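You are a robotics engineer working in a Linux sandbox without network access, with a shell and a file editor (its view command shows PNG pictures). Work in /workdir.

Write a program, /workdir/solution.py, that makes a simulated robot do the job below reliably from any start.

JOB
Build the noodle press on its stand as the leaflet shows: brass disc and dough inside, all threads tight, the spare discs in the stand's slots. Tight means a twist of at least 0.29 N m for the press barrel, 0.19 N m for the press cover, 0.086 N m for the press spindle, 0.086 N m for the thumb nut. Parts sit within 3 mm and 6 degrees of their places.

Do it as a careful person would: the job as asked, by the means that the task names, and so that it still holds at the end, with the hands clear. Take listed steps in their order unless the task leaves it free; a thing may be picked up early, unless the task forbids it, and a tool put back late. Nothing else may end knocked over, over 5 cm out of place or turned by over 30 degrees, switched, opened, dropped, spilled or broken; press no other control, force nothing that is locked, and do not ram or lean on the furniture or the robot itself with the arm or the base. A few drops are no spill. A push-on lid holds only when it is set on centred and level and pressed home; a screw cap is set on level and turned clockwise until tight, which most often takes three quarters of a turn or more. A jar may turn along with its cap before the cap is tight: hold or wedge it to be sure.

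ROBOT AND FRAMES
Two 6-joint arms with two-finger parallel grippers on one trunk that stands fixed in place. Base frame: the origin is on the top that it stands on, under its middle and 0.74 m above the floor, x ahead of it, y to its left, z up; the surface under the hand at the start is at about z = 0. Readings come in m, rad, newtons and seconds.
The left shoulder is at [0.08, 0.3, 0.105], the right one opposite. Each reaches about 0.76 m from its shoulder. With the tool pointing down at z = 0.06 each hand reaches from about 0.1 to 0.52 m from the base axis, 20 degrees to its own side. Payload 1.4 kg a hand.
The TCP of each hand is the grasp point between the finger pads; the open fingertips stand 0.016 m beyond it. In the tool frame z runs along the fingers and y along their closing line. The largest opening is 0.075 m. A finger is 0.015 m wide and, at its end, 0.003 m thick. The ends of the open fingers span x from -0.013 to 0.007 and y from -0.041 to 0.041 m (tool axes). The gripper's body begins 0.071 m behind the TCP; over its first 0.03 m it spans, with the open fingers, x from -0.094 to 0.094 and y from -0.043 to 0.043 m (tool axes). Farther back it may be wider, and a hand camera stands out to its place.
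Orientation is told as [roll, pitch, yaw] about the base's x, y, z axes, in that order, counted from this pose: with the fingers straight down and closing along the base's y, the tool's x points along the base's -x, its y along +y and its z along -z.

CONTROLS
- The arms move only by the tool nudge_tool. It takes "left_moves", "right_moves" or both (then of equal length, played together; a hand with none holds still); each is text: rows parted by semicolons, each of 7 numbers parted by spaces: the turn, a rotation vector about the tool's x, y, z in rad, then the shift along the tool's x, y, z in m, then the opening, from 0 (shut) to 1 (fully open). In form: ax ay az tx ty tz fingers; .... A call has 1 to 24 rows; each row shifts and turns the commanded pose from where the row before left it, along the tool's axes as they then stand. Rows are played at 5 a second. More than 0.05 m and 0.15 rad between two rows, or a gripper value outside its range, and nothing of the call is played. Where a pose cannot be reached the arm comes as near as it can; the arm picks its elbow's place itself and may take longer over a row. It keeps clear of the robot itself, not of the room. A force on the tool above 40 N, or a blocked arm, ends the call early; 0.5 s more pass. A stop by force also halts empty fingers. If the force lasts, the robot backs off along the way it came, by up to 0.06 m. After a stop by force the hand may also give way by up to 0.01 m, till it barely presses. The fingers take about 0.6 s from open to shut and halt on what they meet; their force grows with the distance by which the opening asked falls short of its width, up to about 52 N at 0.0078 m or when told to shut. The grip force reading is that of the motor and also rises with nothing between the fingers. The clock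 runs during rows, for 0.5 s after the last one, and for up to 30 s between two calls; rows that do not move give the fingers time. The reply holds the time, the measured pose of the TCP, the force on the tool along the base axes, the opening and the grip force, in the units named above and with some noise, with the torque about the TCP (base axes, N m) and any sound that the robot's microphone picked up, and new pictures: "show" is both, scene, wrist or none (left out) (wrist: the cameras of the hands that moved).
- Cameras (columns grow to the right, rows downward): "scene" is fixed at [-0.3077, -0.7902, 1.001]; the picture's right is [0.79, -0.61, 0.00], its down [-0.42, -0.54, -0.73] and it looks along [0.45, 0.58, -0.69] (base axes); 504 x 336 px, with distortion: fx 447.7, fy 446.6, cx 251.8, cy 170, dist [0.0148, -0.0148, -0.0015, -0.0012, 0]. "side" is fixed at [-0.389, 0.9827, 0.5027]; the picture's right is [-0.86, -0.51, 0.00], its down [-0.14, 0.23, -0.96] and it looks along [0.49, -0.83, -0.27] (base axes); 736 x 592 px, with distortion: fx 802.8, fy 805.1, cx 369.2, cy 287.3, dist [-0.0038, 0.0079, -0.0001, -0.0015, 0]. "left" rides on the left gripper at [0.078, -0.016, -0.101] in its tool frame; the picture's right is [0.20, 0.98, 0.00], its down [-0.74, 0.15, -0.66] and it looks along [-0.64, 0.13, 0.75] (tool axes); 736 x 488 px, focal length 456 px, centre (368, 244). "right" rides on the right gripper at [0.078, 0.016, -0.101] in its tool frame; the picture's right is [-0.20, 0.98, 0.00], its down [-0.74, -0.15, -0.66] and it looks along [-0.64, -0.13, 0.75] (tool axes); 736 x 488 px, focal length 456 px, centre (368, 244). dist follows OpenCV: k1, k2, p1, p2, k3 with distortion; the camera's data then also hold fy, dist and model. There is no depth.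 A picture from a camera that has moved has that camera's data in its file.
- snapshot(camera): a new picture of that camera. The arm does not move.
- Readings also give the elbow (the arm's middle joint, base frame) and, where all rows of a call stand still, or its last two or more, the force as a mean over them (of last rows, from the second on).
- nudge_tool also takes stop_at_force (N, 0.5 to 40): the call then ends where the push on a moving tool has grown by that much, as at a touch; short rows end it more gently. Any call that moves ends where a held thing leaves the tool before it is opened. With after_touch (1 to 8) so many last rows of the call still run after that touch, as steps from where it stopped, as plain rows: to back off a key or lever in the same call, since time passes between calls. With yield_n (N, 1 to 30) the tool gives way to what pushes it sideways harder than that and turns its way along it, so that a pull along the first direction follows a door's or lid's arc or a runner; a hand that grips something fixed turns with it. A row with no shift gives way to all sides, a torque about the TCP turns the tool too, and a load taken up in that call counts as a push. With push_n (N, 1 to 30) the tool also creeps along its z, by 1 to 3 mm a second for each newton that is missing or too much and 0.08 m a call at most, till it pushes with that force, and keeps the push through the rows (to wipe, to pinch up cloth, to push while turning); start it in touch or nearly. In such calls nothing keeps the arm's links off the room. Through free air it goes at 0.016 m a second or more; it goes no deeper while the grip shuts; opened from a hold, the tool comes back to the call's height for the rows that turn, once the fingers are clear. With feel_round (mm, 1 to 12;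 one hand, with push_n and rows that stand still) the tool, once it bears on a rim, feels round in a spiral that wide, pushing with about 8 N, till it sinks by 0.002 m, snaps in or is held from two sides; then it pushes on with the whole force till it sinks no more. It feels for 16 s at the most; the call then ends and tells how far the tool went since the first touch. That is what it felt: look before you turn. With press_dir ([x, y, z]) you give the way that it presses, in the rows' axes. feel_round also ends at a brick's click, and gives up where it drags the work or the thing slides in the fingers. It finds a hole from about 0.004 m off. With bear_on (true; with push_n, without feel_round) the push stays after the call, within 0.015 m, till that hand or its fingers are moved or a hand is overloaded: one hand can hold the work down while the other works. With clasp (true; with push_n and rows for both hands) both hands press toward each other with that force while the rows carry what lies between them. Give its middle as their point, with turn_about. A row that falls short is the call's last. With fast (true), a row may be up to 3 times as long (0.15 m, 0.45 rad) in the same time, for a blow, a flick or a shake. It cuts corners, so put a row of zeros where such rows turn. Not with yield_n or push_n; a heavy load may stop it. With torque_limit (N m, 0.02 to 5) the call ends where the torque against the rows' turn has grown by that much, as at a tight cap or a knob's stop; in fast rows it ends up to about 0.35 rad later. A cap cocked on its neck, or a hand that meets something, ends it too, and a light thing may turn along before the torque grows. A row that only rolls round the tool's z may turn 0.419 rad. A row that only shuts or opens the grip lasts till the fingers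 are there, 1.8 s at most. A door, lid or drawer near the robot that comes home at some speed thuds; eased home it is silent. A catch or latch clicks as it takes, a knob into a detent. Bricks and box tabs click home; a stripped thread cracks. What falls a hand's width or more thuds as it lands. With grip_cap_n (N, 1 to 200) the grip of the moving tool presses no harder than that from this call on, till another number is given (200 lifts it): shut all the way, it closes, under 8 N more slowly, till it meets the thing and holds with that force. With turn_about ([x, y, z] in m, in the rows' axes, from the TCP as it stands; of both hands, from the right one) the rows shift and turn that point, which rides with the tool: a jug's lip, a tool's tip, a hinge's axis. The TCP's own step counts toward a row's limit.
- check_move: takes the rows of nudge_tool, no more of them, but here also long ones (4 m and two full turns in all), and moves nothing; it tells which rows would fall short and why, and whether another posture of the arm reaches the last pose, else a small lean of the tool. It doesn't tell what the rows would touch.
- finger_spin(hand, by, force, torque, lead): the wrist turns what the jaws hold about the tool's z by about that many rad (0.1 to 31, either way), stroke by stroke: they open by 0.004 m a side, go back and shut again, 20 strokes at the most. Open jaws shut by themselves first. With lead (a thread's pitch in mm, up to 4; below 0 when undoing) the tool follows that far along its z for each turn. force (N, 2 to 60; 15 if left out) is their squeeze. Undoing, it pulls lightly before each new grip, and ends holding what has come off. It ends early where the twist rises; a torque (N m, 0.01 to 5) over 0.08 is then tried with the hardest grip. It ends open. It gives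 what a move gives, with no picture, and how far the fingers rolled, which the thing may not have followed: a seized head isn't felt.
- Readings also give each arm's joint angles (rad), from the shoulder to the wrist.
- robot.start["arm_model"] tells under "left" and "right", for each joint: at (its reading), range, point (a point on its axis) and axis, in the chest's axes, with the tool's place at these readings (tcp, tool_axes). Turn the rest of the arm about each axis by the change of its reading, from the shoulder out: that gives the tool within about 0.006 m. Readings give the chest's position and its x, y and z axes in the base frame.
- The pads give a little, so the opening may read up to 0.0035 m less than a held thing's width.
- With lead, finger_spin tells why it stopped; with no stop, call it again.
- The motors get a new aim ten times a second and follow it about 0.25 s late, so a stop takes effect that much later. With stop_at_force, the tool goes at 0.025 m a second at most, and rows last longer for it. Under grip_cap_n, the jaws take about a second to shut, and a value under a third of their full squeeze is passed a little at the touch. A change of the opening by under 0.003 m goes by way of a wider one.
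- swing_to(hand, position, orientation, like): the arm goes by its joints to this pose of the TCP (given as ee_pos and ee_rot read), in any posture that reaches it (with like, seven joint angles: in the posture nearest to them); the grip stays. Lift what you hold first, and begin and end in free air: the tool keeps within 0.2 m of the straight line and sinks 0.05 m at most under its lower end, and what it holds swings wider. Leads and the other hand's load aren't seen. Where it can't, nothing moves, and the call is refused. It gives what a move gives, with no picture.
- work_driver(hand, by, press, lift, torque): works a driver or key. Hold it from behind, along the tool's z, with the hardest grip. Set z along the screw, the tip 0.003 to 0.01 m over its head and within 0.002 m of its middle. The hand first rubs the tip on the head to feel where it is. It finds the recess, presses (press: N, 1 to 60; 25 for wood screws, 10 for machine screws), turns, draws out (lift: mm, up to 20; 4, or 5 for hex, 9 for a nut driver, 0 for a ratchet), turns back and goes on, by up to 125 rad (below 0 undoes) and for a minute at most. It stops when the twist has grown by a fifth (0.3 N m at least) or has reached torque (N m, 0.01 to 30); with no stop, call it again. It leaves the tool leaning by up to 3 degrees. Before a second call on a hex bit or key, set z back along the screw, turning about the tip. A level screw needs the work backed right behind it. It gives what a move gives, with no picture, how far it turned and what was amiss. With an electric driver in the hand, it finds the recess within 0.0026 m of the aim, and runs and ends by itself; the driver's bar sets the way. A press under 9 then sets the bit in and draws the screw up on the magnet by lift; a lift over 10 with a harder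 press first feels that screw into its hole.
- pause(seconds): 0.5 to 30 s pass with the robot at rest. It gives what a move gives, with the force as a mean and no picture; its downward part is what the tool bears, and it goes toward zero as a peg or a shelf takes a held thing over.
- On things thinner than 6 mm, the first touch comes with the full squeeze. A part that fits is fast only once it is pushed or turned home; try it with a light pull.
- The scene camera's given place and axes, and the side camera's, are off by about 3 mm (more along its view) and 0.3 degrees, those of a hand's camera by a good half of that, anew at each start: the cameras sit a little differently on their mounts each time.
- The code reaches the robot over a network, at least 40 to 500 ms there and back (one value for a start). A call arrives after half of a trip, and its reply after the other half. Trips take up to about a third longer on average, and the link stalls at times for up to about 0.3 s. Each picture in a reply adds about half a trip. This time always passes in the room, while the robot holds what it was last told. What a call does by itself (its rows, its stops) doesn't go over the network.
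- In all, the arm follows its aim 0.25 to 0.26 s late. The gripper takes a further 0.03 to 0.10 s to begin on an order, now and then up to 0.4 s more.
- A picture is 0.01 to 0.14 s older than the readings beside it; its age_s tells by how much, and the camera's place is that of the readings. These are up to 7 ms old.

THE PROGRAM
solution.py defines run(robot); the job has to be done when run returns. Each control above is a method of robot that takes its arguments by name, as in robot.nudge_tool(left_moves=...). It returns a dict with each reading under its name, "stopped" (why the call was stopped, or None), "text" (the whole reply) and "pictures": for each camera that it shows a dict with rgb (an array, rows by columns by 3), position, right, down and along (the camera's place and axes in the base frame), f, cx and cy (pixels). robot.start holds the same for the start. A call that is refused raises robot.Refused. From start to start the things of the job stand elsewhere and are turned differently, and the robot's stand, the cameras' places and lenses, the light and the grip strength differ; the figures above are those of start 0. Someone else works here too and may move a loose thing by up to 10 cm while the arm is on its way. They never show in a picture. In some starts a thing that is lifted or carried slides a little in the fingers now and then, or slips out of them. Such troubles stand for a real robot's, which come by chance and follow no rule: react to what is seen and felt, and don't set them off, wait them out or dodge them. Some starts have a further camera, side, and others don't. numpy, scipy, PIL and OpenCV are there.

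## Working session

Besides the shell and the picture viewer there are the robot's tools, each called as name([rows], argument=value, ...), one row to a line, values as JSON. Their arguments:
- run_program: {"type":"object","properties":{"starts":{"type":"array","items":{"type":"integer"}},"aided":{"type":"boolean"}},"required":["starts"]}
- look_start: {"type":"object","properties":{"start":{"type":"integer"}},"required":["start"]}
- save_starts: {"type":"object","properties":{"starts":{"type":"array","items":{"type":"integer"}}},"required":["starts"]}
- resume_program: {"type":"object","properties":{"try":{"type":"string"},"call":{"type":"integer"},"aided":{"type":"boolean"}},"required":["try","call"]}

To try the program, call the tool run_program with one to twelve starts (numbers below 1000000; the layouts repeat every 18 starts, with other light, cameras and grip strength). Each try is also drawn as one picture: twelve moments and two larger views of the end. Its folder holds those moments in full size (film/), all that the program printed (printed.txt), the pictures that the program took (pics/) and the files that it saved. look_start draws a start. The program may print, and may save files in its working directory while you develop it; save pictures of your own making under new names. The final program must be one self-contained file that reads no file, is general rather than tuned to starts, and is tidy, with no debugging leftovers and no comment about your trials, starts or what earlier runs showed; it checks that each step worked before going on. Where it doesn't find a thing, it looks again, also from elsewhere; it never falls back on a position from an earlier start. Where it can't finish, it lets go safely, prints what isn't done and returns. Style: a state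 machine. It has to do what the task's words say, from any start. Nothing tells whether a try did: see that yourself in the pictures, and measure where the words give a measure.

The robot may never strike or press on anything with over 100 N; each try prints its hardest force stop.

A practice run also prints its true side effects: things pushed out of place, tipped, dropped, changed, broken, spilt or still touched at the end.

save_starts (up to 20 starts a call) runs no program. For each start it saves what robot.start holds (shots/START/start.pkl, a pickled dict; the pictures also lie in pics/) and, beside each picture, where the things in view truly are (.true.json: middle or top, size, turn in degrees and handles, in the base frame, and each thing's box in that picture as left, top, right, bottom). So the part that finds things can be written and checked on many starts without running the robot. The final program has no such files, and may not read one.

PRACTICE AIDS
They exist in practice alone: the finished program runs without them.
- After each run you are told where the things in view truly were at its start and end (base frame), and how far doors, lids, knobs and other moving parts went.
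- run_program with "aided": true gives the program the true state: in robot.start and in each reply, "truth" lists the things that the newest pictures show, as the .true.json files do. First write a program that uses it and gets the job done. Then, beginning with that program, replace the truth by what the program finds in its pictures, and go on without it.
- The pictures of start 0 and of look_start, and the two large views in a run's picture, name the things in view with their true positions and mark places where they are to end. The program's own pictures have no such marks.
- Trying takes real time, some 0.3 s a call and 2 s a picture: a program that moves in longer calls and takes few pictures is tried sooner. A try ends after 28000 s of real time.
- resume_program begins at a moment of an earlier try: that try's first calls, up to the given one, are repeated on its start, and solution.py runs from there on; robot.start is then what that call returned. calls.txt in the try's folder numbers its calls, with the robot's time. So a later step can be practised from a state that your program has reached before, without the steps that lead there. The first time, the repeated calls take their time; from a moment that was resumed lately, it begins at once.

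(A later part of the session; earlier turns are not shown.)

```bash
cd /workdir; cat src/70_job.py
```

```text
# ---------------------------------------------------------------------------------------------
# The state machine. Each state is a method that returns the next one.
# ---------------------------------------------------------------------------------------------

MOST_SETBACKS, MOST_STATES = 8, 70  # for one step of the leaflet
AHEAD = [(-30, -15, 0, 15, 30)]
BOTH_SIDES = [(-50, -40, -30, -20), (20, 30, 40, 50)]
NUDGES = [size * np.array([np.cos(2.4 * i) * MM, np.sin(2.4 * i) * MM, 0, 0, 0, (-1) ** i * DEG])
          for i, size in enumerate((0, 0, 1, 1, 1, 1.8, 1.8, 1.8))]


class Job:
    def __init__(self, robot):
        self.robot = robot
        self.arms = [Worker(robot, hand) for hand in SIDE]
        self.arms[0].other, self.arms[1].other = self.arms[::-1]
        self.room = self.eyes = self.step = self.planner = None
        self.arm = self.grip = self.target = self.stance = self.sweep = None
        self.placed = False  # whether the step's part has been let go at its place
        self.setbacks = self.states = self.turns = self.stalls = 0

    def run(self, state):
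        while state:
            self.states += 1
            if self.setbacks > MOST_SETBACKS or self.states > MOST_STATES:
                state = self.finish
            mark(self, state)
            try:
                state = state()
            except (Setback, self.robot.Refused) as setback:
                print("Setback in %s: %s" % (state.__name__, setback))
                dbg("SETBACK", setback)
                self.setbacks += 1
                state = self.recover

    def wake(self):
        """Raises the hands, and finds their cameras' mounts and the board."""
        start = self.robot.start["pictures"]
        for arm in self.arms:
            arm.lift(0.015)
            arm.move(arm.polar(0.25, 5 * self.setbacks, 0.2, 25), step_mm=20)
            arm.regain_command()
            arm.find_mount([start[arm.hand], arm.picture()])
        fixed = [name for name in start if name not in SIDE]
        board, rate = find_board([View(self.robot.snapshot(camera=name)["pictures"][name])
                                  for name in fixed])
        dbg("board", board[:2, 3], rate)
        if rate < 0.1:
            raise Setback("the board isn't in sight")
        self.room = self.arms[0].room = self.arms[1].room = Room(board)
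        self.eyes = Eyes(self.room, self.arms)
        return self.choose_step

    def choose_step(self):
        self.step = next((step for step in STEPS if step.name not in self.room.mounted), None)
        self.setbacks, self.states, self.placed = 0, 0, False
        return self.find if self.step else self.finish

    def find(self):
        if self.step.name == HANDLE:
            self.eyes.see_square(self.arm)
        if self.step.name in self.room.lost:
            self.eyes.seek_lost()
        if self.step.name in self.room.lost:
            raise Setback("the %s isn't in sight" % self.step.name)
        return self.pick

    def pick(self):
        room, name, kind = self.room, self.step.name, self.step.kind
        self.planner, self.placed = Planner(room, self.arms, self.step), False
        self.arm, self.grip, tool = self.planner.grasp()
        arm = self.arm
        arm.opening, arm.grip_cap = self.grip.opening, kind.squeeze
        arm.travel(stand_off(room.places[name] @ tool))
        self.eyes.refit(name, self.eyes.look(arm), 2.5, 1.5)
        arm.move(shifted(room.places[name] @ tool, 10 * MM * Z))
        self.eyes.refit(name, self.eyes.look(arm), 1.5, 1)
        arm.creep(room.places[name] @ tool)
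        arm.shut(kind.squeeze, rows=4)
        dbg("width", arm.width / MM, arm.reply[arm.hand + "_grasp_force"])
        if not self.grip.fits(arm.width):
            room.lose(name, room.middle(name))
            raise Setback("the fingers missed the %s" % name)
        helds = inv(arm.tool) @ room.places.pop(name) @ kind.symmetries
        arm.load = name
        arm.held = self.grip.centred(helds[np.trace(helds @ self.grip.tool, 0, 1, 2).argmax()])
        arm.lift(0.045 if name == SPINDLE else 0.03)
        if self.eyes.see_load(arm, self.eyes.look(arm)) < 0.25 and name in SPARES:
            self.lose_load()
            raise Setback("the %s isn't between the fingers" % name)
        return self.carry

    def carry(self):
        direct, self.target = self.planner.delivery(self.arm, self.grip)
        if not direct:
            return self.regrip
        self.arm.travel(shifted(self.target, (self.step.depth + 0.02) * Z) @ inv(self.arm.held))
        return self.aim

    def regrip(self):
        """Puts the part on the ground, to be taken anew."""
        self.set_down(self.target)
        self.eyes.refit(self.step.name, self.eyes.look(self.arm), 2.5, 2)
        return self.pick

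    def aim(self):
        """Holds the part over its place, and sees from three sides how far it is off."""
        arm, step, room = self.arm, self.step, self.room
        self.eyes.see_load(arm, self.eyes.look(arm))
        goal = self.target @ inv(arm.held)
        arm.move(shifted(goal, (step.depth + 8 * MM) * Z), step_mm=4)
        turns = np.outer([0, -0.8, -1.6] if step.thread else [0], Z)
        views = self.watch(turn_about(step.entry(room), turns) @ goal, BOTH_SIDES)
        on_stand = inv(room.stand) @ self.target
        self.eyes.track_stand(views)
        views.append(self.eyes.look(arm))
        self.eyes.see_load(arm, views[-1])
        keep("aim", views, arm.tool @ arm.held)
        self.target = inv(self.eyes.sight(arm, step, views)) @ room.stand @ on_stand
        return self.insert

    def insert(self):
        """Lowers the part into its place. Where it lands on the rim, it tries again close by."""
        arm, step = self.arm, self.step
        for nudge in NUDGES:
            target = twisted(self.target, nudge, self.target[:3, 3])
            goal = target @ inv(arm.held)
            arm.move(shifted(goal, (step.depth + 11 * MM) * Z), step_mm=5)
            arm.creep(shifted(goal, max(step.depth + MM, 0) * Z))
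            tell(step.name, step.parent)
            if (arm.lower(goal) < step.tolerance if step.depth > 0
                    else norm((arm.tool @ arm.held - self.target)[:2, 3]) < 0.8 * MM):
                break
        else:
            raise Setback("the %s doesn't go in" % step.name)
        tell(step.name, step.parent)
        self.target = target
        if step.thread:
            return self.start_thread
        self.let_go()
        return self.check

    def start_thread(self):
        """Gives the part its first turn before the fingers let it go."""
        arm, centre = self.arm, self.target[:3, 3]
        turns = np.arange(1, 10) * 10 * DEG
        clear = arm.dislike(turn_about(centre, np.outer(-turns, Z)) @ arm.tool) < 6
        angle = 10 * DEG * np.cumprod(clear).sum()
        arm.send(arm.commands(arm.arc(arm.aimed, centre, angle)), torque_limit=0.2)
        dbg("first turn", angle / DEG, (arm.tool @ arm.held - self.target)[:3, 3] / MM, arm.torque)
        tell(self.step.name)
        self.let_go()
        self.turns = 0
        return self.take_stance

    def take_stance(self):
        """Brings the hand that can turn the part best to the start of its stroke."""
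        self.gauge()
        arm, self.stance, self.sweep = self.planner.stroke()
        if arm is not self.arm:
            self.arm.park()
        self.arm, self.stalls, start = arm, 0, self.stroke_pose(0)
        above = arm.calibration.tool(arm.raised(arm.solve(start), 0.035, 0.05))
        turns = np.outer(np.linspace(0, -self.sweep, 6), Z)
        self.watch([above, *turn_about(self.step.entry(self.room), turns) @ start], AHEAD)
        arm.opening = self.grip.opening
        arm.travel(above)
        self.eyes.look(arm)
        return self.screw

    def screw(self):
        """Runs the thread in by a few strokes."""
        arm, step, thread = self.arm, self.step, self.step.thread
        centre = step.entry(self.room)
        arm.move(self.stroke_pose(0))
        self.eyes.look(arm)
        for last in (False, False, True):
            self.grip_part(thread.squeeze)
            snug = arm.send(arm.commands(arm.arc(self.stroke_pose(0), centre, self.sweep, 1.5 * MM)),
                            torque_limit=min(0.1, thread.torque / 4))
            turned = -twist_between(self.stroke_pose(0), arm.aimed)[5]
            self.turns += turned / (2 * np.pi)
            self.stalls = self.stalls + 1 if snug else 0
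            dbg("stroke", self.turns, snug, turned / DEG, "T", arm.torque, "w", arm.width / MM)
            tell(step.name, "press stand")
            arm.release(self.grip.opening)
            self.room.put(step.name, shifted(self.room.places[step.name],
                                             -thread.lead * turned / (2 * np.pi) * Z))
            height = self.gauge() if snug or last else None
            back = arm.arc(self.stroke_pose(turned), centre, -turned, step=0.28)
            arm.send(arm.commands(back), fast=True)
            if snug:
                break
        overdue = self.turns > (step.let_go - step.seat) / thread.lead + 1.5
        if self.stalls >= 3 or (height < step.seat + 2 * MM and (snug or overdue)):
            return self.tighten
        if overdue and height > step.let_go - MM:
            self.placed = False
            raise Setback("the %s doesn't take its thread" % step.name)
        return self.screw

    def tighten(self):
        """Twists the part by small steps with a firm grip, bearing down to hold the stand."""
        arm, thread, centre = self.arm, self.step.thread, self.step.entry(self.room)
        start = 0.3 * self.sweep
        arm.follow(arm.arc(self.stroke_pose(0), centre, start))
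        self.grip_part(45)
        for count in range(1, 21):
            turned = start + count * thread.notch * DEG
            arm.send(arm.commands([arm.solve(self.stroke_pose(turned))], press=thread.press))
            dbg("twist", count * thread.notch, arm.torque, arm.reply[arm.hand + "_wrist_force"], -twist_between(self.stroke_pose(start), arm.tool)[5] / DEG)
            tell(self.step.name, "press stand")
            tight = arm.torque > thread.torque
            if tight:
                break
        arm.release(self.grip.opening)
        if not tight:
            arm.follow(arm.arc(self.stroke_pose(turned), centre, -turned))
            return self.screw
        arm.lift(0.035)
        return self.check

    def check(self):
        """Looks whether the part sits in its place."""
        room, step, arm = self.room, self.step, self.arm
        if step.name in (DOUGH, PISTON):
            arm.view_from(step.entry(room), (0.16, 0.18, 0.2), (10, 15, 20, 25, 30), (-20, 0, 20),
                          slant=24)
        views = [self.eyes.look(arm), self.eyes.look(arm.other)]
        self.eyes.track_stand(views[1:])
        seats = step.targets(room, step.seat)
        seat = seats[np.abs(seats[:, :3, 0] @ self.target[:3, 0]).argmax()]
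        keep("check", views, seat)
        if not self.eyes.seated(step, views, seat):
            raise Setback("the %s doesn't sit in its place" % step.name)
        room.put(step.name, seat)
        room.mounted.append(step.name)
        return self.choose_step

    def tamp(self):
        """Rubs a part that has caught on the rim down with the shut fingertips."""
        arm, step = self.arm, self.step
        tool = pose(step.entry(self.room), (self.target @ inv(arm.held))[:3, :3]) @ pose(-0.015 * Z)
        arm.shut(10)
        arm.travel(shifted(tool, (2 * step.kind.middle[2] + 0.01) * Z))
        arm.lower(shifted(tool, -0.011 * Z))
        arm.lift(0.045)
        arm.release(FULL_OPENING)
        return self.check

    def take_back(self):
        """Sees what has become of a part that didn't come to sit in its place."""
        room, step = self.room, self.step
        fit = self.eyes.locate(step, [self.eyes.look(arm) for arm in self.arms],
                               shifted(self.target, np.outer([0, 5, 10, 20], MM * Z)))
        if fit.score > 0.3 and step.name not in INNER:
            room.put(step.name, fit.place)
        else:
            room.lose(step.name, step.entry(room))
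        return self.find

    def recover(self):
        """Gets the hands clear after a setback and takes up the step again."""
        arm = self.arm
        if not arm:
            return self.find if self.room else self.wake
        if arm.load and (arm.emptied or not self.grip.fits(arm.width)):
            self.lose_load()
        if not arm.load:
            arm.release(max(arm.opening, arm.width + 12 * MM))
        if arm.gaps(arm.aim, loaded=True).min() < 10 * MM:
            arm.lift(0.04)
        if not self.placed:
            with suppress(Setback):
                arm.other.park()
            return self.carry if arm.load else self.find
        if self.step.thread:
            return self.take_stance
        return self.tamp if self.step.name in INNER and self.setbacks % 3 else self.take_back

    def finish(self):
        if self.arm and self.arm.load:
            with suppress(Setback, self.robot.Refused):
                self.arm.lift(0.04)
                self.set_down(self.planner.relay(self.arm, self.grip)[1])
        for arm in self.arms if self.room else []:
            with suppress(Setback, self.robot.Refused):
                if not arm.load:
                    arm.release(max(arm.opening, arm.width + 12 * MM))
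                arm.park()
        missing = [step.name for step in STEPS if not self.room or step.name not in self.room.mounted]
        print("Not done: " + ", ".join(missing) if missing else "The press is built.")

    # What the states share

    def watch(self, tools, sides):
        """Pictures of the step's place from the other hand, which keeps clear of these poses."""
        arm, point = self.arm, self.step.entry(self.room)
        arm.other.opening = FULL_OPENING
        postures = [arm.aim, *arm.calibration.angles(np.array(tools))]
        views = [self.eyes.look(arm.other) for yaws in sides
                 if arm.other.view_from(point, (0.25, 0.28, 0.32, 0.37), (15, 25, 35, 45), yaws,
                                        beside=postures)]
        if not views:
            arm.other.park()
        return views

    def set_down(self, place):
        arm = self.arm
        arm.travel(stand_off(place @ inv(arm.held)))
        self.eyes.see_load(arm, self.eyes.look(arm))
        goal = place @ inv(arm.held)
        arm.move(shifted(goal, 12 * MM * Z))
        arm.creep(shifted(goal, 6 * MM * Z))
        arm.lower(goal)
        self.room.put(arm.load, place)
        arm.release(self.grip.opening)
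        arm.move(shifted(goal, 12 * MM * Z), stand_off(goal))

    def let_go(self):
        self.room.put(self.step.name, self.target)
        self.placed = True
        self.arm.release(self.arm.width + 10 * MM)
        self.arm.lift(0.035)

    def lose_load(self):
        """Takes note that the fingers are empty. The part may have gone into its place."""
        step, arm = self.step, self.arm
        spot, arm.load = (arm.tool @ arm.held)[:3, 3], None
        self.placed = norm(spot - step.entry(self.room)) < 0.035
        if self.placed:
            self.room.put(step.name, shifted(step.base(self.room), step.let_go * Z))
        else:
            self.room.lose(step.name, spot)

    def grip_part(self, squeeze):
        self.arm.shut(squeeze)
        if not self.grip.fits(self.arm.width):
            raise Setback("the fingers missed the %s" % self.step.name)

    def stroke_pose(self, turned):
        return pose(self.room.places[self.step.name][:3, 3]) @ about(Z, -turned) @ self.stance

    def gauge(self):
        """Measures how high a threaded part stands on its parent."""
        room, step = self.room, self.step
        views = [self.eyes.look(self.arm), self.eyes.look(self.arm.other)]
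        self.eyes.track_stand(views[1:])
        base = step.base(room)
        heights = (room.places[step.name] - base)[2, 3] + np.array([0, -3, 3]) * MM
        keep("gauge", views, base)
        fit = self.eyes.locate(step, views, shifted(base, np.outer(heights, Z)))
        if fit.score < 0.15:
            self.placed = False
            room.lose(step.name, step.entry(room))
            raise Setback("the %s isn't on its thread" % step.name)
        height = (fit.place - base)[2, 3]
        room.put(step.name, shifted(base, height * Z))
        return height
```

```bash
cd /workdir; cat src/10_geom.py src/20_shapes.py src/25_parts.py
```

```text
from contextlib import suppress
from copy import copy
from functools import lru_cache, partial
from typing import NamedTuple

import cv2
import numpy as np
from numpy.linalg import inv, norm
from scipy.spatial.transform import Rotation

MM = 0.001
DEG = np.pi / 180
X, Y, Z = np.eye(3)
SIDE = {"left": 1, "right": -1}


# ---------------------------------------------------------------------------------------------
# Poses (4 x 4 matrices) and twists (a shift and a turn about a pivot)
# ---------------------------------------------------------------------------------------------

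def unit(v):
    return v / np.maximum(norm(v, axis=-1, keepdims=True), 1e-12)


def rot(vector):
    vector = np.array(vector, float)
    return Rotation.from_rotvec(vector.reshape(-1, 3)).as_matrix().reshape(vector.shape + (3,))


def rotvec(matrix):
    return Rotation.from_matrix(matrix[:3, :3]).as_rotvec()


def about(axis, angle):
    return pose(rotation=rot(np.multiply.outer(angle, axis)))


def pose(position=(0, 0, 0), rotation=np.eye(3)):
    result = np.zeros(np.broadcast_shapes(np.shape(position)[:-1], rotation.shape[:-2]) + (4, 4))
    result[..., :3, :3], result[..., :3, 3], result[..., 3, 3] = rotation, position, 1
    return result


def apply(t, points):
    shift = t[..., None, :3, 3] if np.ndim(points) > 1 else t[..., :3, 3]
    return points @ t[..., :3, :3].swapaxes(-1, -2) + shift


def shifted(t, shift):
    return pose(shift) @ t


def turn_about(pivot, vector):
    r = rot(vector)
    return pose(pivot - r @ pivot, r)


def twisted(t, twist, pivot):
    return pose(twist[..., :3]) @ turn_about(pivot, twist[..., 3:]) @ t


def twist_between(a, b, pivot=None):
    pivot = a[:3, 3] if pivot is None else pivot
    step = b @ inv(a)
    return np.r_[apply(step, pivot) - pivot, rotvec(step)]


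def turn_onto(a, b):
    """The shortest turn that takes direction a to direction b."""
    axis = np.cross(a, b)
    return unit(axis) * np.arctan2(norm(axis), a @ b)


def wrap(angle, period=2 * np.pi):
    return (angle + period / 2) % period - period / 2


def tilt(place):
    return np.arccos(np.clip(place[2, 2], -1, 1))


def lean_of(place):
    """The turn that has taken an axis from the upright or the level, whichever is nearer."""
    axis = place[:3, 2]
    return turn_onto(unit(axis * (Z if abs(axis[2]) > 0.7 else X + Y)), axis)


def heading(v):
    return np.arctan2(v[..., 1], v[..., 0])


# ---------------------------------------------------------------------------------------------
# Shapes: everything is a stack of upright prisms, given in millimetres
# ---------------------------------------------------------------------------------------------

ROUND = 12  # an outline with so many corners stands for a circle


def circle(diameter, x=0, y=0, corners=40):
    angles = np.arange(corners) * 2 * np.pi / corners
    return (np.c_[np.cos(angles), np.sin(angles)] * diameter / 2 + [x, y]) * MM


def hexagon(flats, x=0, y=0):
    return circle(flats / np.cos(30 * DEG), x, y, 6)


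def rectangle(length, width, x=0, y=0):
    return (np.array([[1, 1], [-1, 1], [-1, -1], [1, -1]]) * [length / 2, width / 2] + [x, y]) * MM


def side_normals(outline):
    along = unit(np.roll(outline, -1, 0) - outline)
    return np.c_[along[:, 1], -along[:, 0]]


def distance_beside(outline, points):
    if len(outline) >= ROUND:
        centre = outline.mean(0)
        return norm(points[..., :2] - centre, axis=-1) - norm(outline[0] - centre)
    normals = side_normals(outline)
    return (points[..., :2] @ normals.T - (normals * outline).sum(1)).max(-1)


def span_inside(outline, grow, points, rays):
    """Where along each ray it enters and leaves a convex outline."""
    normals = side_normals(outline)
    room = (normals * outline).sum(1) + grow - points[:, :2] @ normals.T
    speed = rays[:, :2] @ normals.T + 1e-12
    cut = room / speed
    return np.where(speed < 0, cut, -np.inf).max(1), np.where(speed > 0, cut, np.inf).min(1)


class Prism:
    """A convex outline with convex holes, drawn out between two heights."""

    def __init__(self, outline, low, high, holes=(), bevel=0.0, spacing=2.0, rims=(True, True)):
        self.outline, self.holes = outline, holes
        self.low, self.high, self.bevel = low * MM, high * MM, bevel * MM
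        self.spacing, self.rims = spacing * MM, rims
        self.corners = np.array([[*corner, z] for z in (self.low, self.high) for corner in outline])

    def edges(self):
        """Rows of point, tangent, the two face normals, bevel and sharpness along all edges."""
        rows = []

        def add(a, b, face, other, bevel, sharp):
            count = max(1, round(norm(b - a) / self.spacing))
            for part in (np.arange(count) + 0.5) / count:
                rows.append([*(a + part * (b - a)), *unit(b - a), *face, *other, bevel, sharp])

        for outline, way in [(self.outline, 1)] + [(hole, -1) for hole in self.holes]:
            faces = np.c_[way * side_normals(outline), np.zeros(len(outline))]
            bevel = self.bevel if way > 0 else 0
            for i, (a, b) in enumerate(zip(outline, np.roll(outline, -1, 0))):
                for z, face, drawn in zip((self.low, self.high), (-Z, Z), self.rims):
                    if drawn:
                        add(np.r_[a, z], np.r_[b, z], face, faces[i], bevel, bevel < 5 * MM)
                if way > 0:
                    sharp = len(outline) < ROUND
                    add(np.r_[a, self.low + bevel], np.r_[a, self.high - bevel],
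                        faces[i - 1], faces[i], bevel * sharp, sharp)
        return np.array(rows)

    def hides(self, points, eye):
        slack = 0.3 * self.bevel + 0.25 * MM
        rays = eye - points
        heights = np.array([[self.low + slack], [self.high - slack]])
        cuts = (heights - points[:, 2]) / (rays[:, 2] + 1e-12)
        enter, leave = span_inside(self.outline, -slack, points, rays)
        enter = np.maximum(np.maximum(enter, cuts.min(0)), 0)
        leave = np.minimum(np.minimum(leave, cuts.max(0)), 1)
        hidden = enter < leave
        for hole in self.holes:
            first, last = span_inside(hole, slack, points, rays)
            hidden &= (first > enter) | (last < leave)
        return hidden

    def distance(self, points):
        """About how far the points lie outside of it."""
        beside = distance_beside(self.outline, points)
        for hole in self.holes:
            beside = np.maximum(beside, -distance_beside(hole, points))
        over = np.maximum(self.low - points[..., 2], points[..., 2] - self.high)
        return np.where((beside > 0) & (over > 0), np.hypot(beside, over), np.maximum(beside, over))


class Shape:
    def __init__(self, *prisms):
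        self.prisms = prisms
        self.rows = np.vstack([prism.edges() for prism in prisms])

    def hides(self, points, eye):
        return np.any([prism.hides(points, eye) for prism in self.prisms], 0)

    def distance(self, points):
        return np.min([prism.distance(points) for prism in self.prisms], 0)

    def contour(self, eye):
        """Points and tangents of the edges that an eye sees, all in the shape's own frame."""
        rays = eye - self.rows[:, :3]
        one, two = (rays * self.rows[:, 6:9]).sum(1) > 0, (rays * self.rows[:, 9:12]).sum(1) > 0
        shown = (one != two) | (one & (self.rows[:, 13] > 0))
        rows, rays, border = self.rows[shown], rays[shown], (one != two)[shown]
        outward = unit(rows[:, 6:9] + rows[:, 9:12])
        grazing = unit(np.cross(rows[:, 3:6], rays))
        grazing *= np.sign((grazing * outward).sum(1))[:, None]
        bulge = np.where(border[:, None], grazing, outward) - np.sqrt(2) * outward
        points = rows[:, :3] + rows[:, 12:13] * bulge
        seen = ~self.hides(points, eye)
        return points[seen], rows[seen, 3:6]


class Group:
    """Several shapes, each at its place, that count as one."""

    def __init__(self, members):
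        self.members = members

    def contour(self, eye):
        found = []
        for index, (shape, place) in enumerate(self.members):
            points, tangents = shape.contour(apply(inv(place), eye))
            points, tangents = apply(place, points), tangents @ place[:3, :3].T
            seen = ~hidden(points, eye, self.members[:index] + self.members[index + 1:])
            found.append((points[seen], tangents[seen]))
        return [np.vstack(column) for column in zip(*found)]


def hidden(points, eye, things):
    """Which points lie behind any of these pairs of a shape and its place."""
    behind = np.zeros(len(points), bool)
    for shape, place in things:
        back = inv(place)
        behind[~behind] = shape.hides(apply(back, points[~behind]), apply(back, eye))
    return behind


class Wires:
    """Edges that are always in sight."""

    def __init__(self, lines):
        points, tangents = [], []
        for a, b in lines:
            count = int(norm(b - a) / MM) + 2
            points += [a + (b - a) * (i + 0.5) / count for i in range(count)]
            tangents += [unit(b - a)] * count
        self.points, self.tangents = np.array(points), np.array(tangents)

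    def contour(self, eye):
        return self.points, self.tangents


# ---------------------------------------------------------------------------------------------
# The things of the job
# ---------------------------------------------------------------------------------------------

RING, BRASS, BARREL, DOUGH = "six-sided ring", "brass disc", "press barrel", "dough roll"
PISTON, COVER, SPINDLE = "piston", "press cover", "press spindle"
HANDLE, NUT = "cross handle", "thumb nut"
STEEL, COPPER, BLACK = SPARES = "steel disc", "copper disc", "black disc"

# The board with its rack and the spindle's holder. Its frame lies on the table under its middle.
# The stand is loose on it; its frame lies on the floor of its socket.
BOARD = Shape(
    Prism(rectangle(259.6, 599.4), 1.5, 11.7, bevel=2, spacing=6),
    Prism(rectangle(53.7, 88.6, -89.8, 0), 12, 23.1, spacing=4),
    Prism(circle(27.6, 85, -255), 12, 40, [circle(12.9, 85, -255, 20)], spacing=4))
SLOT_Y = {STEEL: -67, COPPER: -97, BLACK: -127}
STAND = Shape(
    Prism(rectangle(110.2, 205.5, 0, -45), -24.6, 0, bevel=4.4, spacing=4),
    Prism(circle(76.25), 0, 6.4, [hexagon(57.35)], spacing=3),
    Prism(rectangle(53.7, 88, 0, -97), 0, 10.7,
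          [rectangle(41, 7.2, 0, y) for y in SLOT_Y.values()], spacing=4))
STAND_ON_BOARD = pose([0.04, 0.025, 0.038])
ON_EDGE = about(X, np.pi / 2) @ pose(-MM * Z)
LAID_OUT = {BRASS: pose([0.01, 0.165, 0.02]), SPINDLE: pose([0.085, -0.255, 0.012]),
            HANDLE: pose([-0.045, -0.255, 0.02]),
            **{name: pose([-0.089, y, 0.035]) @ ON_EDGE
               for name, y in ((STEEL, -0.03), (BLACK, 0), (COPPER, 0.03))}}

# What the hands keep away from: the table, the leaflet that leans behind the board, the room that
# the platter takes up beside the board, and the camera's pole between the arms.
TABLE = Shape(Prism(rectangle(3000, 3000), -100, 0, spacing=3000))
LEAFLET = Shape(Prism(rectangle(2, 420, 1), 0, 297, spacing=8))
LEAFLET_ROOM = Shape(Prism(rectangle(100, 430, 46), -20, 300, spacing=600))
LEAFLET_LEAN = pose(5 * MM * Z) @ about(Y, 30 * DEG)
PLATTER = Shape(Prism(rectangle(254, 170, 110, 510), 0, 13, spacing=300),
                Prism(rectangle(215, 130, 110, 510), 13, 42, spacing=300))
POLE = Shape(Prism(circle(110), 0, 45, spacing=500), Prism(circle(70), 45, 250, spacing=500))

PAD = np.array([0, 0, 10]) * MM  # the point between the finger pads that takes a part's axis
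FULL_OPENING = 0.075


class Grip(NamedTuple):
    """The tool's pose in a part's frame, the part's width there and how much it is disliked."""
    tool: np.ndarray
    width: float
    cost: float

    @property
    def opening(self):
        return min(self.width + 16 * MM, FULL_OPENING)

    def centred(self, held):
        """A part's pose in the tool frame once the fingers have brought it square between them."""
        point = apply(held @ self.tool, PAD)
        return twisted(held, np.r_[-point[1] * Y, turn_onto((held @ self.tool)[:3, 1], Y)], point)

    def fits(self, width):
        return min(0.7 * self.width, self.width - 4.5 * MM) < width < self.width + 4.5 * MM


def side_grips(width, low, high, pitches):
    """Grips across a part's axis, the fingertips down to low or, from the other end, to high."""
    grips = []
    for pitch in np.array(pitches) * DEG:
        beyond = 6 * abs(np.cos(pitch)) + 7 * abs(np.sin(pitch))
        height = low + beyond if np.cos(pitch) >= 0 else high - beyond
        tool = pose(height * MM * Z) @ about(Y, np.pi - pitch) @ pose(-PAD)
        grips.append(Grip(tool, width * MM, 0.6 * abs(np.sin(pitch - 0.1))))
    return grips


class Kind:
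    """A part's shape, the grips on it, its squeeze and weight in N, and the turns that leave it the
    same. A soft part has another shape while it is pinched."""

    def __init__(self, shape, grips, squeeze, weight, turns=24, reversible=False, pinched=None):
        self.shape, self.grips, self.squeeze, self.weight = shape, grips, squeeze, weight
        self.pinched = pinched or shape
        self.middle = max(prism.high for prism in shape.prisms) / 2 * Z
        self.symmetries = about(Z, np.arange(turns) * 2 * np.pi / turns)
        if reversible:
            over = turn_about(self.middle, np.pi * X)
            self.symmetries = np.concatenate([self.symmetries, self.symmetries @ over])
        self.tools = np.array([self.symmetries @ grip.tool for grip in grips])
        rows, chosen = shape.rows, [0]
        points = rows[:, :3] - rows[:, 12:13] * rows[:, 9:12] * np.abs(rows[:, 8:9])
        for _ in range(29):
            chosen.append(norm(points[:, None] - points[chosen], axis=2).min(1).argmax())
        self.corners = points[chosen]


SLANTS = [-60, -45, -30, -20, -10, 0, 8, 15, 22, 30, 37, 45, 52, 60]
OVERTURNED = [120, 135, 150, 165, 180, 195, 210, 225, 240]
DISC = Shape(Prism(circle(46.2), 0, 2))
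FACE_GRIP = Grip(pose([0, 0.011, 0.001]) @ about(X, np.pi / 2) @ pose(-PAD), 2 * MM, 0.0)
SQUARE = Prism(rectangle(8.4, 8.4), 83, 93, spacing=1)
KINDS = {
    RING: Kind(Shape(Prism(hexagon(55.8), 0, 16, [circle(48)]),
                     Prism(circle(51), 0, 3.5, [circle(37.9)])),
               side_grips(56, 7.5, 14, SLANTS[1:-2] + OVERTURNED), 30, 1.0, turns=6),
    BRASS: Kind(DISC, side_grips(46, -1.5, 0, [0, 5, 10, 15]), 15, 0.3, reversible=True),
    BARREL: Kind(Shape(Prism(circle(46.5), 0, 85, [circle(42)])),
                 side_grips(47, 58, 0, SLANTS + [68, -68]), 45, 2.2, reversible=True),
    DOUGH: Kind(Shape(Prism(circle(38), 0, 56, bevel=6)),
                side_grips(38, 36, 0, SLANTS + [68]), 3.5, 0.8, reversible=True,
                pinched=Shape(Prism(circle(1) * [39.5, 33], 0, 56, bevel=6))),
    PISTON: Kind(Shape(Prism(circle(39.1), 1.5, 11.5), Prism(circle(12.4), 11.5, 24)),
                 side_grips(12, 13.5, 0, SLANTS) + side_grips(39, 2, 11, OVERTURNED), 20, 0.3),
    COVER: Kind(Shape(Prism(circle(56), 0, 16, bevel=0.6),
                      Prism(circle(21.1), 16, 25.7, [circle(12)], bevel=0.5, spacing=1)),
                side_grips(56, 3, 14, SLANTS + OVERTURNED), 40, 1.7),
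    SPINDLE: Kind(Shape(Prism(circle(9.7), 0, 71), Prism(circle(24.3), 71, 83, spacing=1), SQUARE,
                        Prism(circle(6.1, corners=16), 93, 103, bevel=1, spacing=1)),
                  side_grips(24, 68, 0, SLANTS), 40, 0.9),
    HANDLE: Kind(Shape(Prism(rectangle(109.8, 20.1), 0, 10.1, [rectangle(10.2, 10.2)], bevel=3.8)),
                 side_grips(20, 1, 0, SLANTS), 30, 0.3, turns=2, reversible=True),
    NUT: Kind(Shape(Prism(circle(26), 0, 12.4, [circle(7.5, corners=24)], bevel=0.5, spacing=1),
                    Prism(circle(25), 2.3, 18.3, bevel=7.9, rims=(False, True))),
              side_grips(26, 4, 14, SLANTS + OVERTURNED), 30, 0.5),
    **{name: Kind(DISC, [FACE_GRIP], 15, 0.3, turns=72, reversible=True) for name in SPARES}}
LOOSE = (BARREL, RING, COVER, DOUGH, PISTON, NUT)
INNER = (BRASS, DOUGH, PISTON)
```

```bash
cd /workdir; cat src/30_vision.py src/35_fingers.py src/40_kin.py src/45_room.py
```

```text
# ---------------------------------------------------------------------------------------------
# Vision: shapes are fitted to the edges in pictures
# ---------------------------------------------------------------------------------------------

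def camera_pose(picture):
    axes = np.c_[picture["right"], picture["down"], picture["along"]]
    return pose(picture["position"], Rotation.from_matrix(axes).as_matrix())


class View:
    """One picture with its camera's pose and a mask of the pixels that show the room."""

    def __init__(self, picture):
        self.focal = np.array([picture["f"], picture.get("fy", picture["f"])])
        self.centre = np.array([picture["cx"], picture["cy"]]) - 0.5
        self.lens = np.vstack([np.c_[np.diag(self.focal), self.centre], Z])
        self.rgb = np.ascontiguousarray(picture["rgb"], np.uint8)
        if "dist" in picture:
            self.rgb = cv2.undistort(self.rgb, self.lens, np.array(picture["dist"], float))
        self.camera = camera_pose(picture)
        self.free = np.zeros(self.rgb.shape[:2], np.uint8)
        self.free[3:-3, 3:-3] = 1
        self.edge_maps = {}

    @property
    @lru_cache(6)
    def lab(self):
        lab = cv2.cvtColor(self.rgb.astype(np.float32) / 255, cv2.COLOR_RGB2Lab)
        return cv2.GaussianBlur(lab, (0, 0), 0.6)

    @property
    def eye(self):
        return self.camera[:3, 3]

    def project(self, points):
        local = (points - self.eye) @ self.camera[:3, :3]
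        return local[..., :2] / np.maximum(local[..., 2:], 1e-4) * self.focal + self.centre

    def rays(self, pixels):
        flat = (pixels - self.centre) / self.focal
        return np.concatenate([flat, np.ones_like(flat[..., :1])], -1) @ self.camera[:3, :3].T

    def index(self, pixels):
        rows, columns = self.free.shape
        return (np.clip(pixels[..., 1] + 0.5, 0, rows - 1).astype(int),
                np.clip(pixels[..., 0] + 0.5, 0, columns - 1).astype(int))

    def outline(self, points):
        """A mask of the pixels that a convex body with these corners covers."""
        mask = np.zeros_like(self.free)
        if ((points - self.eye) @ self.camera[:3, 2]).min() > 0.01:
            hull = cv2.convexHull(np.round(self.project(points)).astype(np.int32))
            cv2.fillConvexPoly(mask, hull, 1)
        return mask

    def without(self, things):
        """The same view with the pixels of these things masked."""
        view = copy(self)
        view.free = self.free.copy()
        for shape, place in things:
            for prism in shape.prisms:
                view.free[self.outline(apply(place, prism.corners)) > 0] = 0
        view.free = cv2.erode(view.free, np.ones((7, 7), np.uint8))
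        return view

    def sees(self, points, others=()):
        seen = self.free[self.index(self.project(points))] > 0
        seen[seen] = ~hidden(points[seen], self.eye, others)
        return seen

    def contour(self, shape, place):
        """The shape's edge points that face the camera, with their normals in the picture."""
        points, tangents = shape.contour(apply(inv(place), self.eye))
        points, tangents = apply(place, points), tangents @ place[:3, :3].T
        along = unit(self.project(points + 1e-4 * tangents) - self.project(points))
        return points, np.c_[-along[:, 1], along[:, 0]]

    def edges_near(self, pixels, normals, reach):
        """Offsets along each normal at which the picture has an edge, and how clear each is."""
        steps = np.arange(-reach - 4, reach + 5)
        tangents = np.c_[normals[:, 1], -normals[:, 0]]
        profile = 0
        for side in (-2, -1, 0, 1, 2):
            grid = (pixels + side * tangents)[:, None] + steps[:, None] * normals[:, None]
            profile += cv2.remap(self.lab, grid.astype(np.float32), None, cv2.INTER_LINEAR,
                                 borderMode=cv2.BORDER_REPLICATE) / 5
        slope = norm(profile[:, 2:] - profile[:, :-2], axis=2) / 2
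        before, middle, after = slope[:, 2:-4], slope[:, 3:-3], slope[:, 4:-2]
        rise = np.maximum(middle - np.minimum(slope[:, :-6], slope[:, 6:]), 0)
        peak = (middle >= before) & (middle > after)
        fine = (after - before) / np.maximum(2 * (2 * middle - before - after), 1e-6)
        offsets = steps[4:-4] + np.clip(fine, -0.5, 0.5)
        free = self.free[self.index(pixels[:, None] + offsets[..., None] * normals[:, None])]
        return offsets, peak * free * clearness(rise)

    def edge_map(self, slack):
        """For eight directions and every other pixel: how much more of an edge lies near it than
        all around, in percent."""
        if slack not in self.edge_maps:
            dx, dy = (cv2.Sobel(self.lab, -1, *order, scale=1 / 8) for order in ((1, 0), (0, 1)))
            xx, xy, yy = (cv2.GaussianBlur(cv2.transform(a * b, np.ones((1, 3))), (0, 0), 0.7)
                          for a, b in ((dx, dx), (dx, dy), (dy, dy)))
            strength = np.sqrt(np.hypot(xx - yy, 2 * xy))
            clear = clearness(np.maximum(strength - 0.8 * cv2.blur(strength, (9, 9)), 0) * 1.5)
            angle = np.arctan2(2 * xy, xx - yy)
            disc = cv2.getStructuringElement(cv2.MORPH_ELLIPSE, (2 * slack + 1,) * 2)
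            maps = []
            for k in range(8):
                match = np.clip(2 * np.cos(angle - np.float32(k * np.pi / 4)) - 0.8, 0, 1)
                grown = cv2.dilate((100 * clear * match).astype(np.uint8), disc)
                clutter = cv2.blur(grown, (61, 61))
                maps.append(cv2.GaussianBlur(grown, (0, 0), 0.5 * slack).astype(np.int16) - clutter)
            self.edge_maps[slack] = np.array(maps)[:, ::2, ::2].astype(np.int8)
        return self.edge_maps[slack]


def clearness(rise):
    return rise ** 2 / (rise ** 2 + 1.5 * rise + 1.5)


def direction_bin(normals):
    return np.round(np.arctan2(normals[:, 1], normals[:, 0]) * 8 / np.pi).astype(int) % 8


def rate_moves(views, shape, place, moves, slack, most=200):
    """For each small move of a shape: the share of its edges that the pictures bear out."""
    hits, counts = np.zeros(len(moves)), np.zeros(len(moves))
    for view in views:
        points, normals = view.contour(shape, place)
        stride = len(points) // most + 1
        points = np.c_[points, np.ones(len(points))][::stride].astype(np.float32)
        matrices = (view.lens @ inv(view.camera)[:3] @ moves).astype(np.float32)
        across, down, depth = matrices.transpose(1, 0, 2) @ points.T
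        depth = np.maximum(depth, 1e-4)
        free = view.free[::2, ::2]
        height, width = free.shape
        pixels = (np.clip(down / depth / 2 + 0.5, 0, height - 1).astype(np.int32) * width
                  + np.clip(across / depth / 2 + 0.5, 0, width - 1).astype(np.int32))
        found = view.edge_map(slack).take(pixels + direction_bin(normals[::stride]) * free.size)
        free = free.take(pixels).astype(np.int8)
        hits += (found * free).mean(1) / 100
        counts += free.mean(1)
    return hits / (counts + 0.5)


class Fit:
    """Fits a shape's pose to pictures, starting from a guess with a known covariance.

    place is the result, information what the pictures tell of it (for twists about the pivot),
    score the share of its edges that were found, and count how many were looked for.
    """

    def __init__(self, views, shape, guess, covariance, reaches=(6, 3), others=(), pivot=None,
                 start=None):
        self.pivot = guess[:3, 3] if pivot is None else pivot
        self.place = guess if start is None else start
        self.information, self.score, self.count = np.zeros((6, 6)), 0.0, 0
        prior = inv(covariance)
        for reach in reaches:
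            found = [self.sample(view, shape, reach, others) for view in views]
            found = [sample for sample in found if sample]
            if not found:
                self.score, self.count = 0.0, 0
                return
            slopes, offsets, weights = (np.vstack(column) for column in zip(*found))
            gone, step = twist_between(guess, self.place, self.pivot), np.zeros(6)
            for spread in np.geomspace(reach / 2, max(0.7, reach / 5), 8):
                misses = offsets - (slopes @ step)[:, None]
                likely = weights * np.exp(-0.5 * (misses / spread) ** 2)
                share = likely / (likely.sum(1, keepdims=True) + 0.25) / (1.5 * spread) ** 2
                self.information = (slopes.T * share.sum(1)) @ slopes
                pull = slopes.T @ (share * offsets).sum(1) - prior @ gone
                step = np.linalg.solve(self.information + prior, pull)
            self.place = twisted(self.place, step, self.pivot)
            self.score, self.count = likely.max(1).mean(), len(slopes)

    @property
    def merit(self):
        return self.score * self.count / (self.count + 20)

    def sample(self, view, shape, reach, others):
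        points, normals = view.contour(shape, self.place)
        seen = view.sees(points, others)
        if not seen.any():
            return None
        points, normals = points[seen], normals[seen]
        pixels = view.project(points)
        push = np.stack([((view.project(points + 1e-5 * axis) - pixels) * normals).sum(1) / 1e-5
                         for axis in (X, Y, Z)], 1)
        slopes = np.c_[push, np.cross(points - self.pivot, push)]
        return (slopes, *view.edges_near(pixels, normals, reach))


def spread(shift_mm, turn_deg, axes=np.eye(3)):
    """The covariance of a twist with these deviations along and about the given axes."""
    both = np.kron(np.eye(2), axes[:3, :3])
    deviations = np.r_[np.ones(3) * shift_mm * MM, np.ones(3) * turn_deg * DEG]
    return both @ np.diag(deviations ** 2) @ both.T


def search(views, shape, guess, covariance, pivot, others=(), slack=5, count=3000):
    """Like a Fit, for a guess that may be too far off: it starts from the best of many moves."""
    twists = np.random.default_rng(0).multivariate_normal(np.zeros(6), covariance, count)
    moves = twisted(np.eye(4), twists, pivot)
    best = np.argsort(-rate_moves(views, shape, guess, moves, slack))[:4]
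    fits = [Fit(views, shape, guess, 3 * covariance, (2 * slack + 2, slack + 2, 4, 2), others,
                pivot, start) for start in (guess, *(moves[best] @ guess))]
    return max(fits, key=lambda fit: fit.merit)


def trace(views, shape, guess, covariance, pivot, others):
    """A Fit, with a search to follow where it finds too little."""
    fit = Fit(views, shape, guess, covariance, (6, 4, 2), others, pivot)
    if fit.score > 0.42 or fit.count < 30:
        return fit
    wider = search(views, shape, guess, covariance, pivot, others)
    return wider if wider.merit > fit.merit + 0.04 else fit


# The outline of the finger nearer to the hand's camera and of the farther one, shut, in the tool
# frame: tip, knee and bulge of the back, then tip, corner and root of the pad.
FINGER_OUTLINES = MM * np.array([
    [[7.04, 2.23, 14.04], [7.62, 6.79, -13.49], [8.01, 24.1, -55.55],
     [4.13, -0.04, 16.37], [-10.25, -0.11, 13.91], [-39.06, 1.07, -25.82]],
    [[5.73, 3.15, 14.09], [6.44, 6.98, -11.67], [8.58, 22.58, -56.13],
     [3.99, 0.0, 15.84], [-7.51, 0.2, 15.85], [-40.52, 0.58, -27.14]]])
FINGER_PIECES = [MM * np.array(corners) for corners in (
    [[7, 0, 16], [7, 2.5, 16], [-8, 0, 16], [7.5, 7, -13], [7.5, 0, -13], [-30, 0, -13]],
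    [[7.5, 7, -13], [7.5, 0, -13], [-30, 0, -13], [8.5, 24, -56], [8.5, 24, -64], [8.5, 1, -64],
     [-60, 1, -55], [-20, 24, -66]])]


def finger_points(points, way, opening):
    return (points + [0, opening / 2, 0]) * [1, way, 1]


def finger_wires(hand, opening):
    lines = []
    for outline, way in zip(FINGER_OUTLINES, (-SIDE[hand], SIDE[hand])):
        corners = finger_points(outline, way, opening)
        lines += [(corners[i], corners[i + 1]) for i in (0, 1, 3, 4)]
    return Wires(lines)


def mask_fingers(view, tool, opening):
    covered = np.zeros_like(view.free)
    for way in (1, -1):
        for piece in FINGER_PIECES:
            pixels = view.project(apply(tool, finger_points(piece, way, opening)))
            cv2.fillConvexPoly(covered, cv2.convexHull(np.round(pixels).astype(np.int32)), 1)
    rail = view.project(apply(tool, [[0.007, -0.04, -0.06], [0.007, 0.04, -0.06]]))
    covered[int(rail[:, 1].min()):] = 1
    view.free[cv2.dilate(covered, np.ones((7, 7), np.uint8)) > 0] = 0


# ---------------------------------------------------------------------------------------------
# Kinematics of one arm
# ---------------------------------------------------------------------------------------------

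FINGERS_DOWN = np.diag([-1.0, 1.0, -1.0])
UPPER_ARM, FOREARM, WRIST = np.array([0, 0, 0.264]), np.array([0.245, 0, 0.06]), 0.074
WRIST_TO_TCP = np.array([0.044, 0, 0.1663])
STRAIGHT_ELBOW = -np.arctan2(FOREARM[0], FOREARM[2])
JOINT_LOW = np.array([-2.5, -1.5359, 0.035 - np.pi / 2, -1.5359 - np.pi / 2, -1.5359, -2.0595])
JOINT_HIGH = np.array([2.5, 2.059, 3.054 - np.pi / 2, 1.5359 - np.pi / 2, 1.5359, 2.0595])


def shoulder(hand):
    return np.array([0.06, 0.3 * SIDE[hand], 0.105])


def chain(hand, angles):
    """The tool's pose, and a point on each joint's axis and its direction."""
    links = (0.02 * X, UPPER_ARM, FOREARM, -WRIST * Z, 0 * X, FINGERS_DOWN @ WRIST_TO_TCP)
    frame, points, axes = pose(shoulder(hand)), [], []
    for angle, axis, link in zip(np.moveaxis(angles, -1, 0), (Z, Y, Y, Y, X, Z), links):
        frame = frame @ about(axis, angle)
        points.append(frame[..., :3, 3])
        axes.append(frame[..., :3, :3] @ axis)
        frame = frame @ pose(link)
    return frame @ pose(rotation=FINGERS_DOWN), np.array(points), np.array(axes)


def jacobian(hand, angles):
    tool, points, axes = chain(hand, angles)
    return np.c_[np.cross(axes, tool[:3, 3] - points), axes].T


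def joints(hand, tool):
    """The joint angles for a tool pose; the elbow comes out straight where it is too far."""
    wrist = apply(tool, -WRIST_TO_TCP) - shoulder(hand)
    swivel = heading(wrist)
    r = about(Z, -swivel) @ tool @ pose(rotation=FINGERS_DOWN)
    pitch = np.arctan2(r[..., 0, 2], r[..., 2, 2])
    out = norm(wrist[..., :2], axis=-1) - 0.02 + WRIST * np.sin(pitch)
    up = wrist[..., 2] + WRIST * np.cos(pitch)
    upper, fore = norm(UPPER_ARM), norm(FOREARM)
    cosine = np.clip((out ** 2 + up ** 2 - upper ** 2 - fore ** 2) / (2 * upper * fore), -1, 1)
    bend = np.arccos(cosine)
    lift = np.arctan2(out, up) - np.arctan2(fore * np.sin(bend), upper + fore * cosine)
    elbow = bend + STRAIGHT_ELBOW
    return np.stack([swivel, lift, elbow, pitch - lift - elbow,
                     np.arcsin(np.clip(-r[..., 1, 2], -1, 1)),
                     np.arctan2(r[..., 1, 0], r[..., 1, 1])], -1)


def gravity_load(hand, angles):
    """Roughly the torque that the arm's own weight puts on each joint."""
    tool, points, axes = chain(hand, angles)
    centres = [*((points[1:4] + points[2:5]) / 2), points[4] + 0.08 * tool[..., :3, 2]]
    load = np.zeros(points.shape[:-1])
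    for last, (centre, newtons) in enumerate(zip(centres, (14, 10, 8, 8)), 2):
        load[:last] += (np.cross(centre - points[:last], -newtons * Z) * axes[:last]).sum(-1)
    return np.moveaxis(load, 0, -1)


class Calibration:
    """Where the tool truly is for given motor readings, learnt from pictures of the board.

    The unknowns are each joint's offset, sag and play, and the errors of the foot and the hand.
    """

    PRIOR = np.r_[[0.05] * 6, [0.002] * 3, [0.015] * 3, [0.003] * 6,
                  [0.02] * 3, [0.03] * 3, [0.001] * 3, [0.005] * 3]

    def __init__(self, hand):
        self.hand, self.records = hand, []
        self.values, self.covariance = np.zeros(30), np.diag(self.PRIOR ** 2)

    def joint_error(self, angles, lean):
        offset, sag, play = self.values[:18].reshape(3, 6)
        return offset + sag * gravity_load(self.hand, angles) + play * lean

    def ends(self):
        foot, hand = self.values[18:].reshape(2, 6)
        return twisted(np.eye(4), foot, shoulder(self.hand)), pose(hand[:3], rot(hand[3:]))

    def tool(self, angles, lean=0):
        foot, hand = self.ends()
        return foot @ chain(self.hand, angles + self.joint_error(angles, lean))[0] @ hand

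    def angles(self, tool):
        """The readings at which the tool is truly there."""
        foot, hand = self.ends()
        true = joints(self.hand, inv(foot) @ tool @ inv(hand))
        return true - self.joint_error(true - self.values[:6], 0)

    def margin(self, angles):
        """How far these readings stay from the joints' ends; below 0 they are out of reach."""
        bend = angles[..., 2] - STRAIGHT_ELBOW + min(self.values[2], 0)
        return np.minimum(np.minimum(angles - JOINT_LOW, JOINT_HIGH - angles).min(-1), bend - 0.25)

    def slopes(self, angles, lean):
        tool, by_joint = self.tool(angles), jacobian(self.hand, angles + self.values[:6])
        by_foot = np.eye(6)
        by_foot[:3, 3:] = np.cross(np.eye(3), tool[:3, 3] - shoulder(self.hand)).T
        return np.c_[by_joint, by_joint * gravity_load(self.hand, angles), by_joint * lean,
                     by_foot, np.kron(np.eye(2), tool[:3, :3])]

    def doubt(self, angles, lean):
        slopes = self.slopes(angles, lean)
        return slopes @ self.covariance @ slopes.T + spread(0.5, 0.15)

    def learn(self, angles, lean, tool, information):
        noise = inv(information + np.eye(6)) + spread(0.3, 0.08)
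        self.records.append((angles, lean, tool, inv(noise)))
        for _ in range(3 if len(self.records) < 6 else 1):
            total, pull = np.diag(self.PRIOR ** -2), -self.values / self.PRIOR ** 2
            for at, leaning, seen, weight in self.records:
                slopes, miss = self.slopes(at, leaning), twist_between(self.tool(at, leaning), seen)
                weight = weight / (1 + (miss @ weight @ miss / 30) * (len(self.records) >= 6))
                total += slopes.T @ weight @ slopes
                pull += slopes.T @ weight @ miss
            self.covariance = inv(total)
            self.values = self.values + self.covariance @ pull


# ---------------------------------------------------------------------------------------------
# What stands where, and the room that an arm takes up
# ---------------------------------------------------------------------------------------------

class Room:
    def __init__(self, board):
        self.board, self.stand = board, board @ STAND_ON_BOARD
        self.leaflets = [board @ pose([0.145, y, 0]) @ LEAFLET_LEAN for y in (-0.09, 0.09)]
        self.places = {name: board @ place for name, place in LAID_OUT.items()}
        self.lost = dict.fromkeys(LOOSE)  # where each part that has to be sought was last
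        self.mounted = []

    def put(self, name, place):
        self.places[name] = place
        self.lost.pop(name, None)

    def lose(self, name, spot):
        self.places.pop(name, None)
        self.lost[name] = spot * [1, 1, 0]

    def move_stand(self, move):
        self.stand = move @ self.stand
        self.places.update({name: move @ self.places[name] for name in self.mounted})

    def thing(self, name):
        return KINDS[name].shape, self.places[name]

    def middle(self, name):
        return apply(self.places[name], KINDS[name].middle)

    def slabs(self):
        return [(BOARD, self.board), (STAND, self.stand)]

    def press(self):
        """The stand and what shows of the press so far."""
        outer = [name for name in self.mounted if name not in INNER + SPARES]
        return [(STAND, self.stand)] + [self.thing(name) for name in outer]

    def things(self, without=()):
        return self.slabs() + [self.thing(name) for name in self.places if name not in without]

    def obstacles(self, without=()):
        return (self.things(without) + [(LEAFLET_ROOM, place) for place in self.leaflets]
                + [(POLE, np.eye(4)), (PLATTER, self.board), (TABLE, np.eye(4))])

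    def ground(self, points):
        """The height of the table, the board or the stand under each point."""
        heights = np.zeros(points.shape[:-1])
        for shape, place in self.slabs():
            slab = shape.prisms[0]
            heights[distance_beside(slab.outline, apply(inv(place), points)) < 0] = (
                place[2, 3] + slab.high)
        return heights

    def resting(self, kind, attitude, spots):
        """The poses of a part in this attitude, set down with its middle over each spot."""
        places = pose(spots) @ attitude @ pose(-kind.middle)
        corners = apply(places, kind.corners)
        return shifted(places, (self.ground(corners) - corners[..., 2]).max(-1)[..., None] * Z)


# Balls (x, y, z, radius) in the tool frame that cover a shut finger, and the rest of a right hand.
FINGER_BALLS = MM * np.array([
    [5, 1.5, 14.5, 1.5], [-6.5, 1.5, 14.5, 1.5], [5, 2.2, 5, 2.5], [4.5, 3, -5, 3.3],
    [4, 4, -15, 4.5], [2, 7, -28, 7.5], [0, 10, -42, 11], [-2, 13, -57, 16], [-13, 2, 6, 2.5],
    [-20, 3, -4, 3.3], [-7, 3, -4, 3.3], [-28, 4, -15, 4.5], [-11, 4, -15, 4.5], [-38, 6, -28, 7],
    [-18, 7, -30, 8], [-52, 8, -42, 9], [-26, 10, -43, 11], [-70, 11, -53, 13], [-88, 12, -61, 15],
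    [-25, 13, -59, 15], [-48, 13, -59, 15]])
HAND_BALLS = MM * np.array(
    [[x, y, -81, 14] for x in (-6, -31, -57, -82) for y in (-31, 0, 31)]
    + [[10, 8, -118, 15], [35, 11, -116, 15], [60, 14, -113, 15], [86, 17, -110, 24],
       [-44, 0, -105, 38], [-80, 0, -100, 22], [-44, 0, -140, 37], [-44, 0, -175, 38]])
# The arm's balls: the two wrist motors, the forearm, and last the upper arm and the foot.
LINK_RADII = MM * np.array([41, 44, 42, 50, 60, 62, 48, 44, 44, 50, 52])
UPRIGHT_LINKS = 5
# Roughly what the robot itself keeps between the hand and the upper arm.
GUARD_BALLS = MM * np.array([[-35, 0, -115, 85], [76, 20, -155, 25]])


def ball_gaps(centres, radii, other_centres, other_radii):
    apart = norm(centres[..., :, None, :] - other_centres[..., None, :, :], axis=-1)
    return (apart - radii[:, None] - other_radii).min((-1, -2))
```

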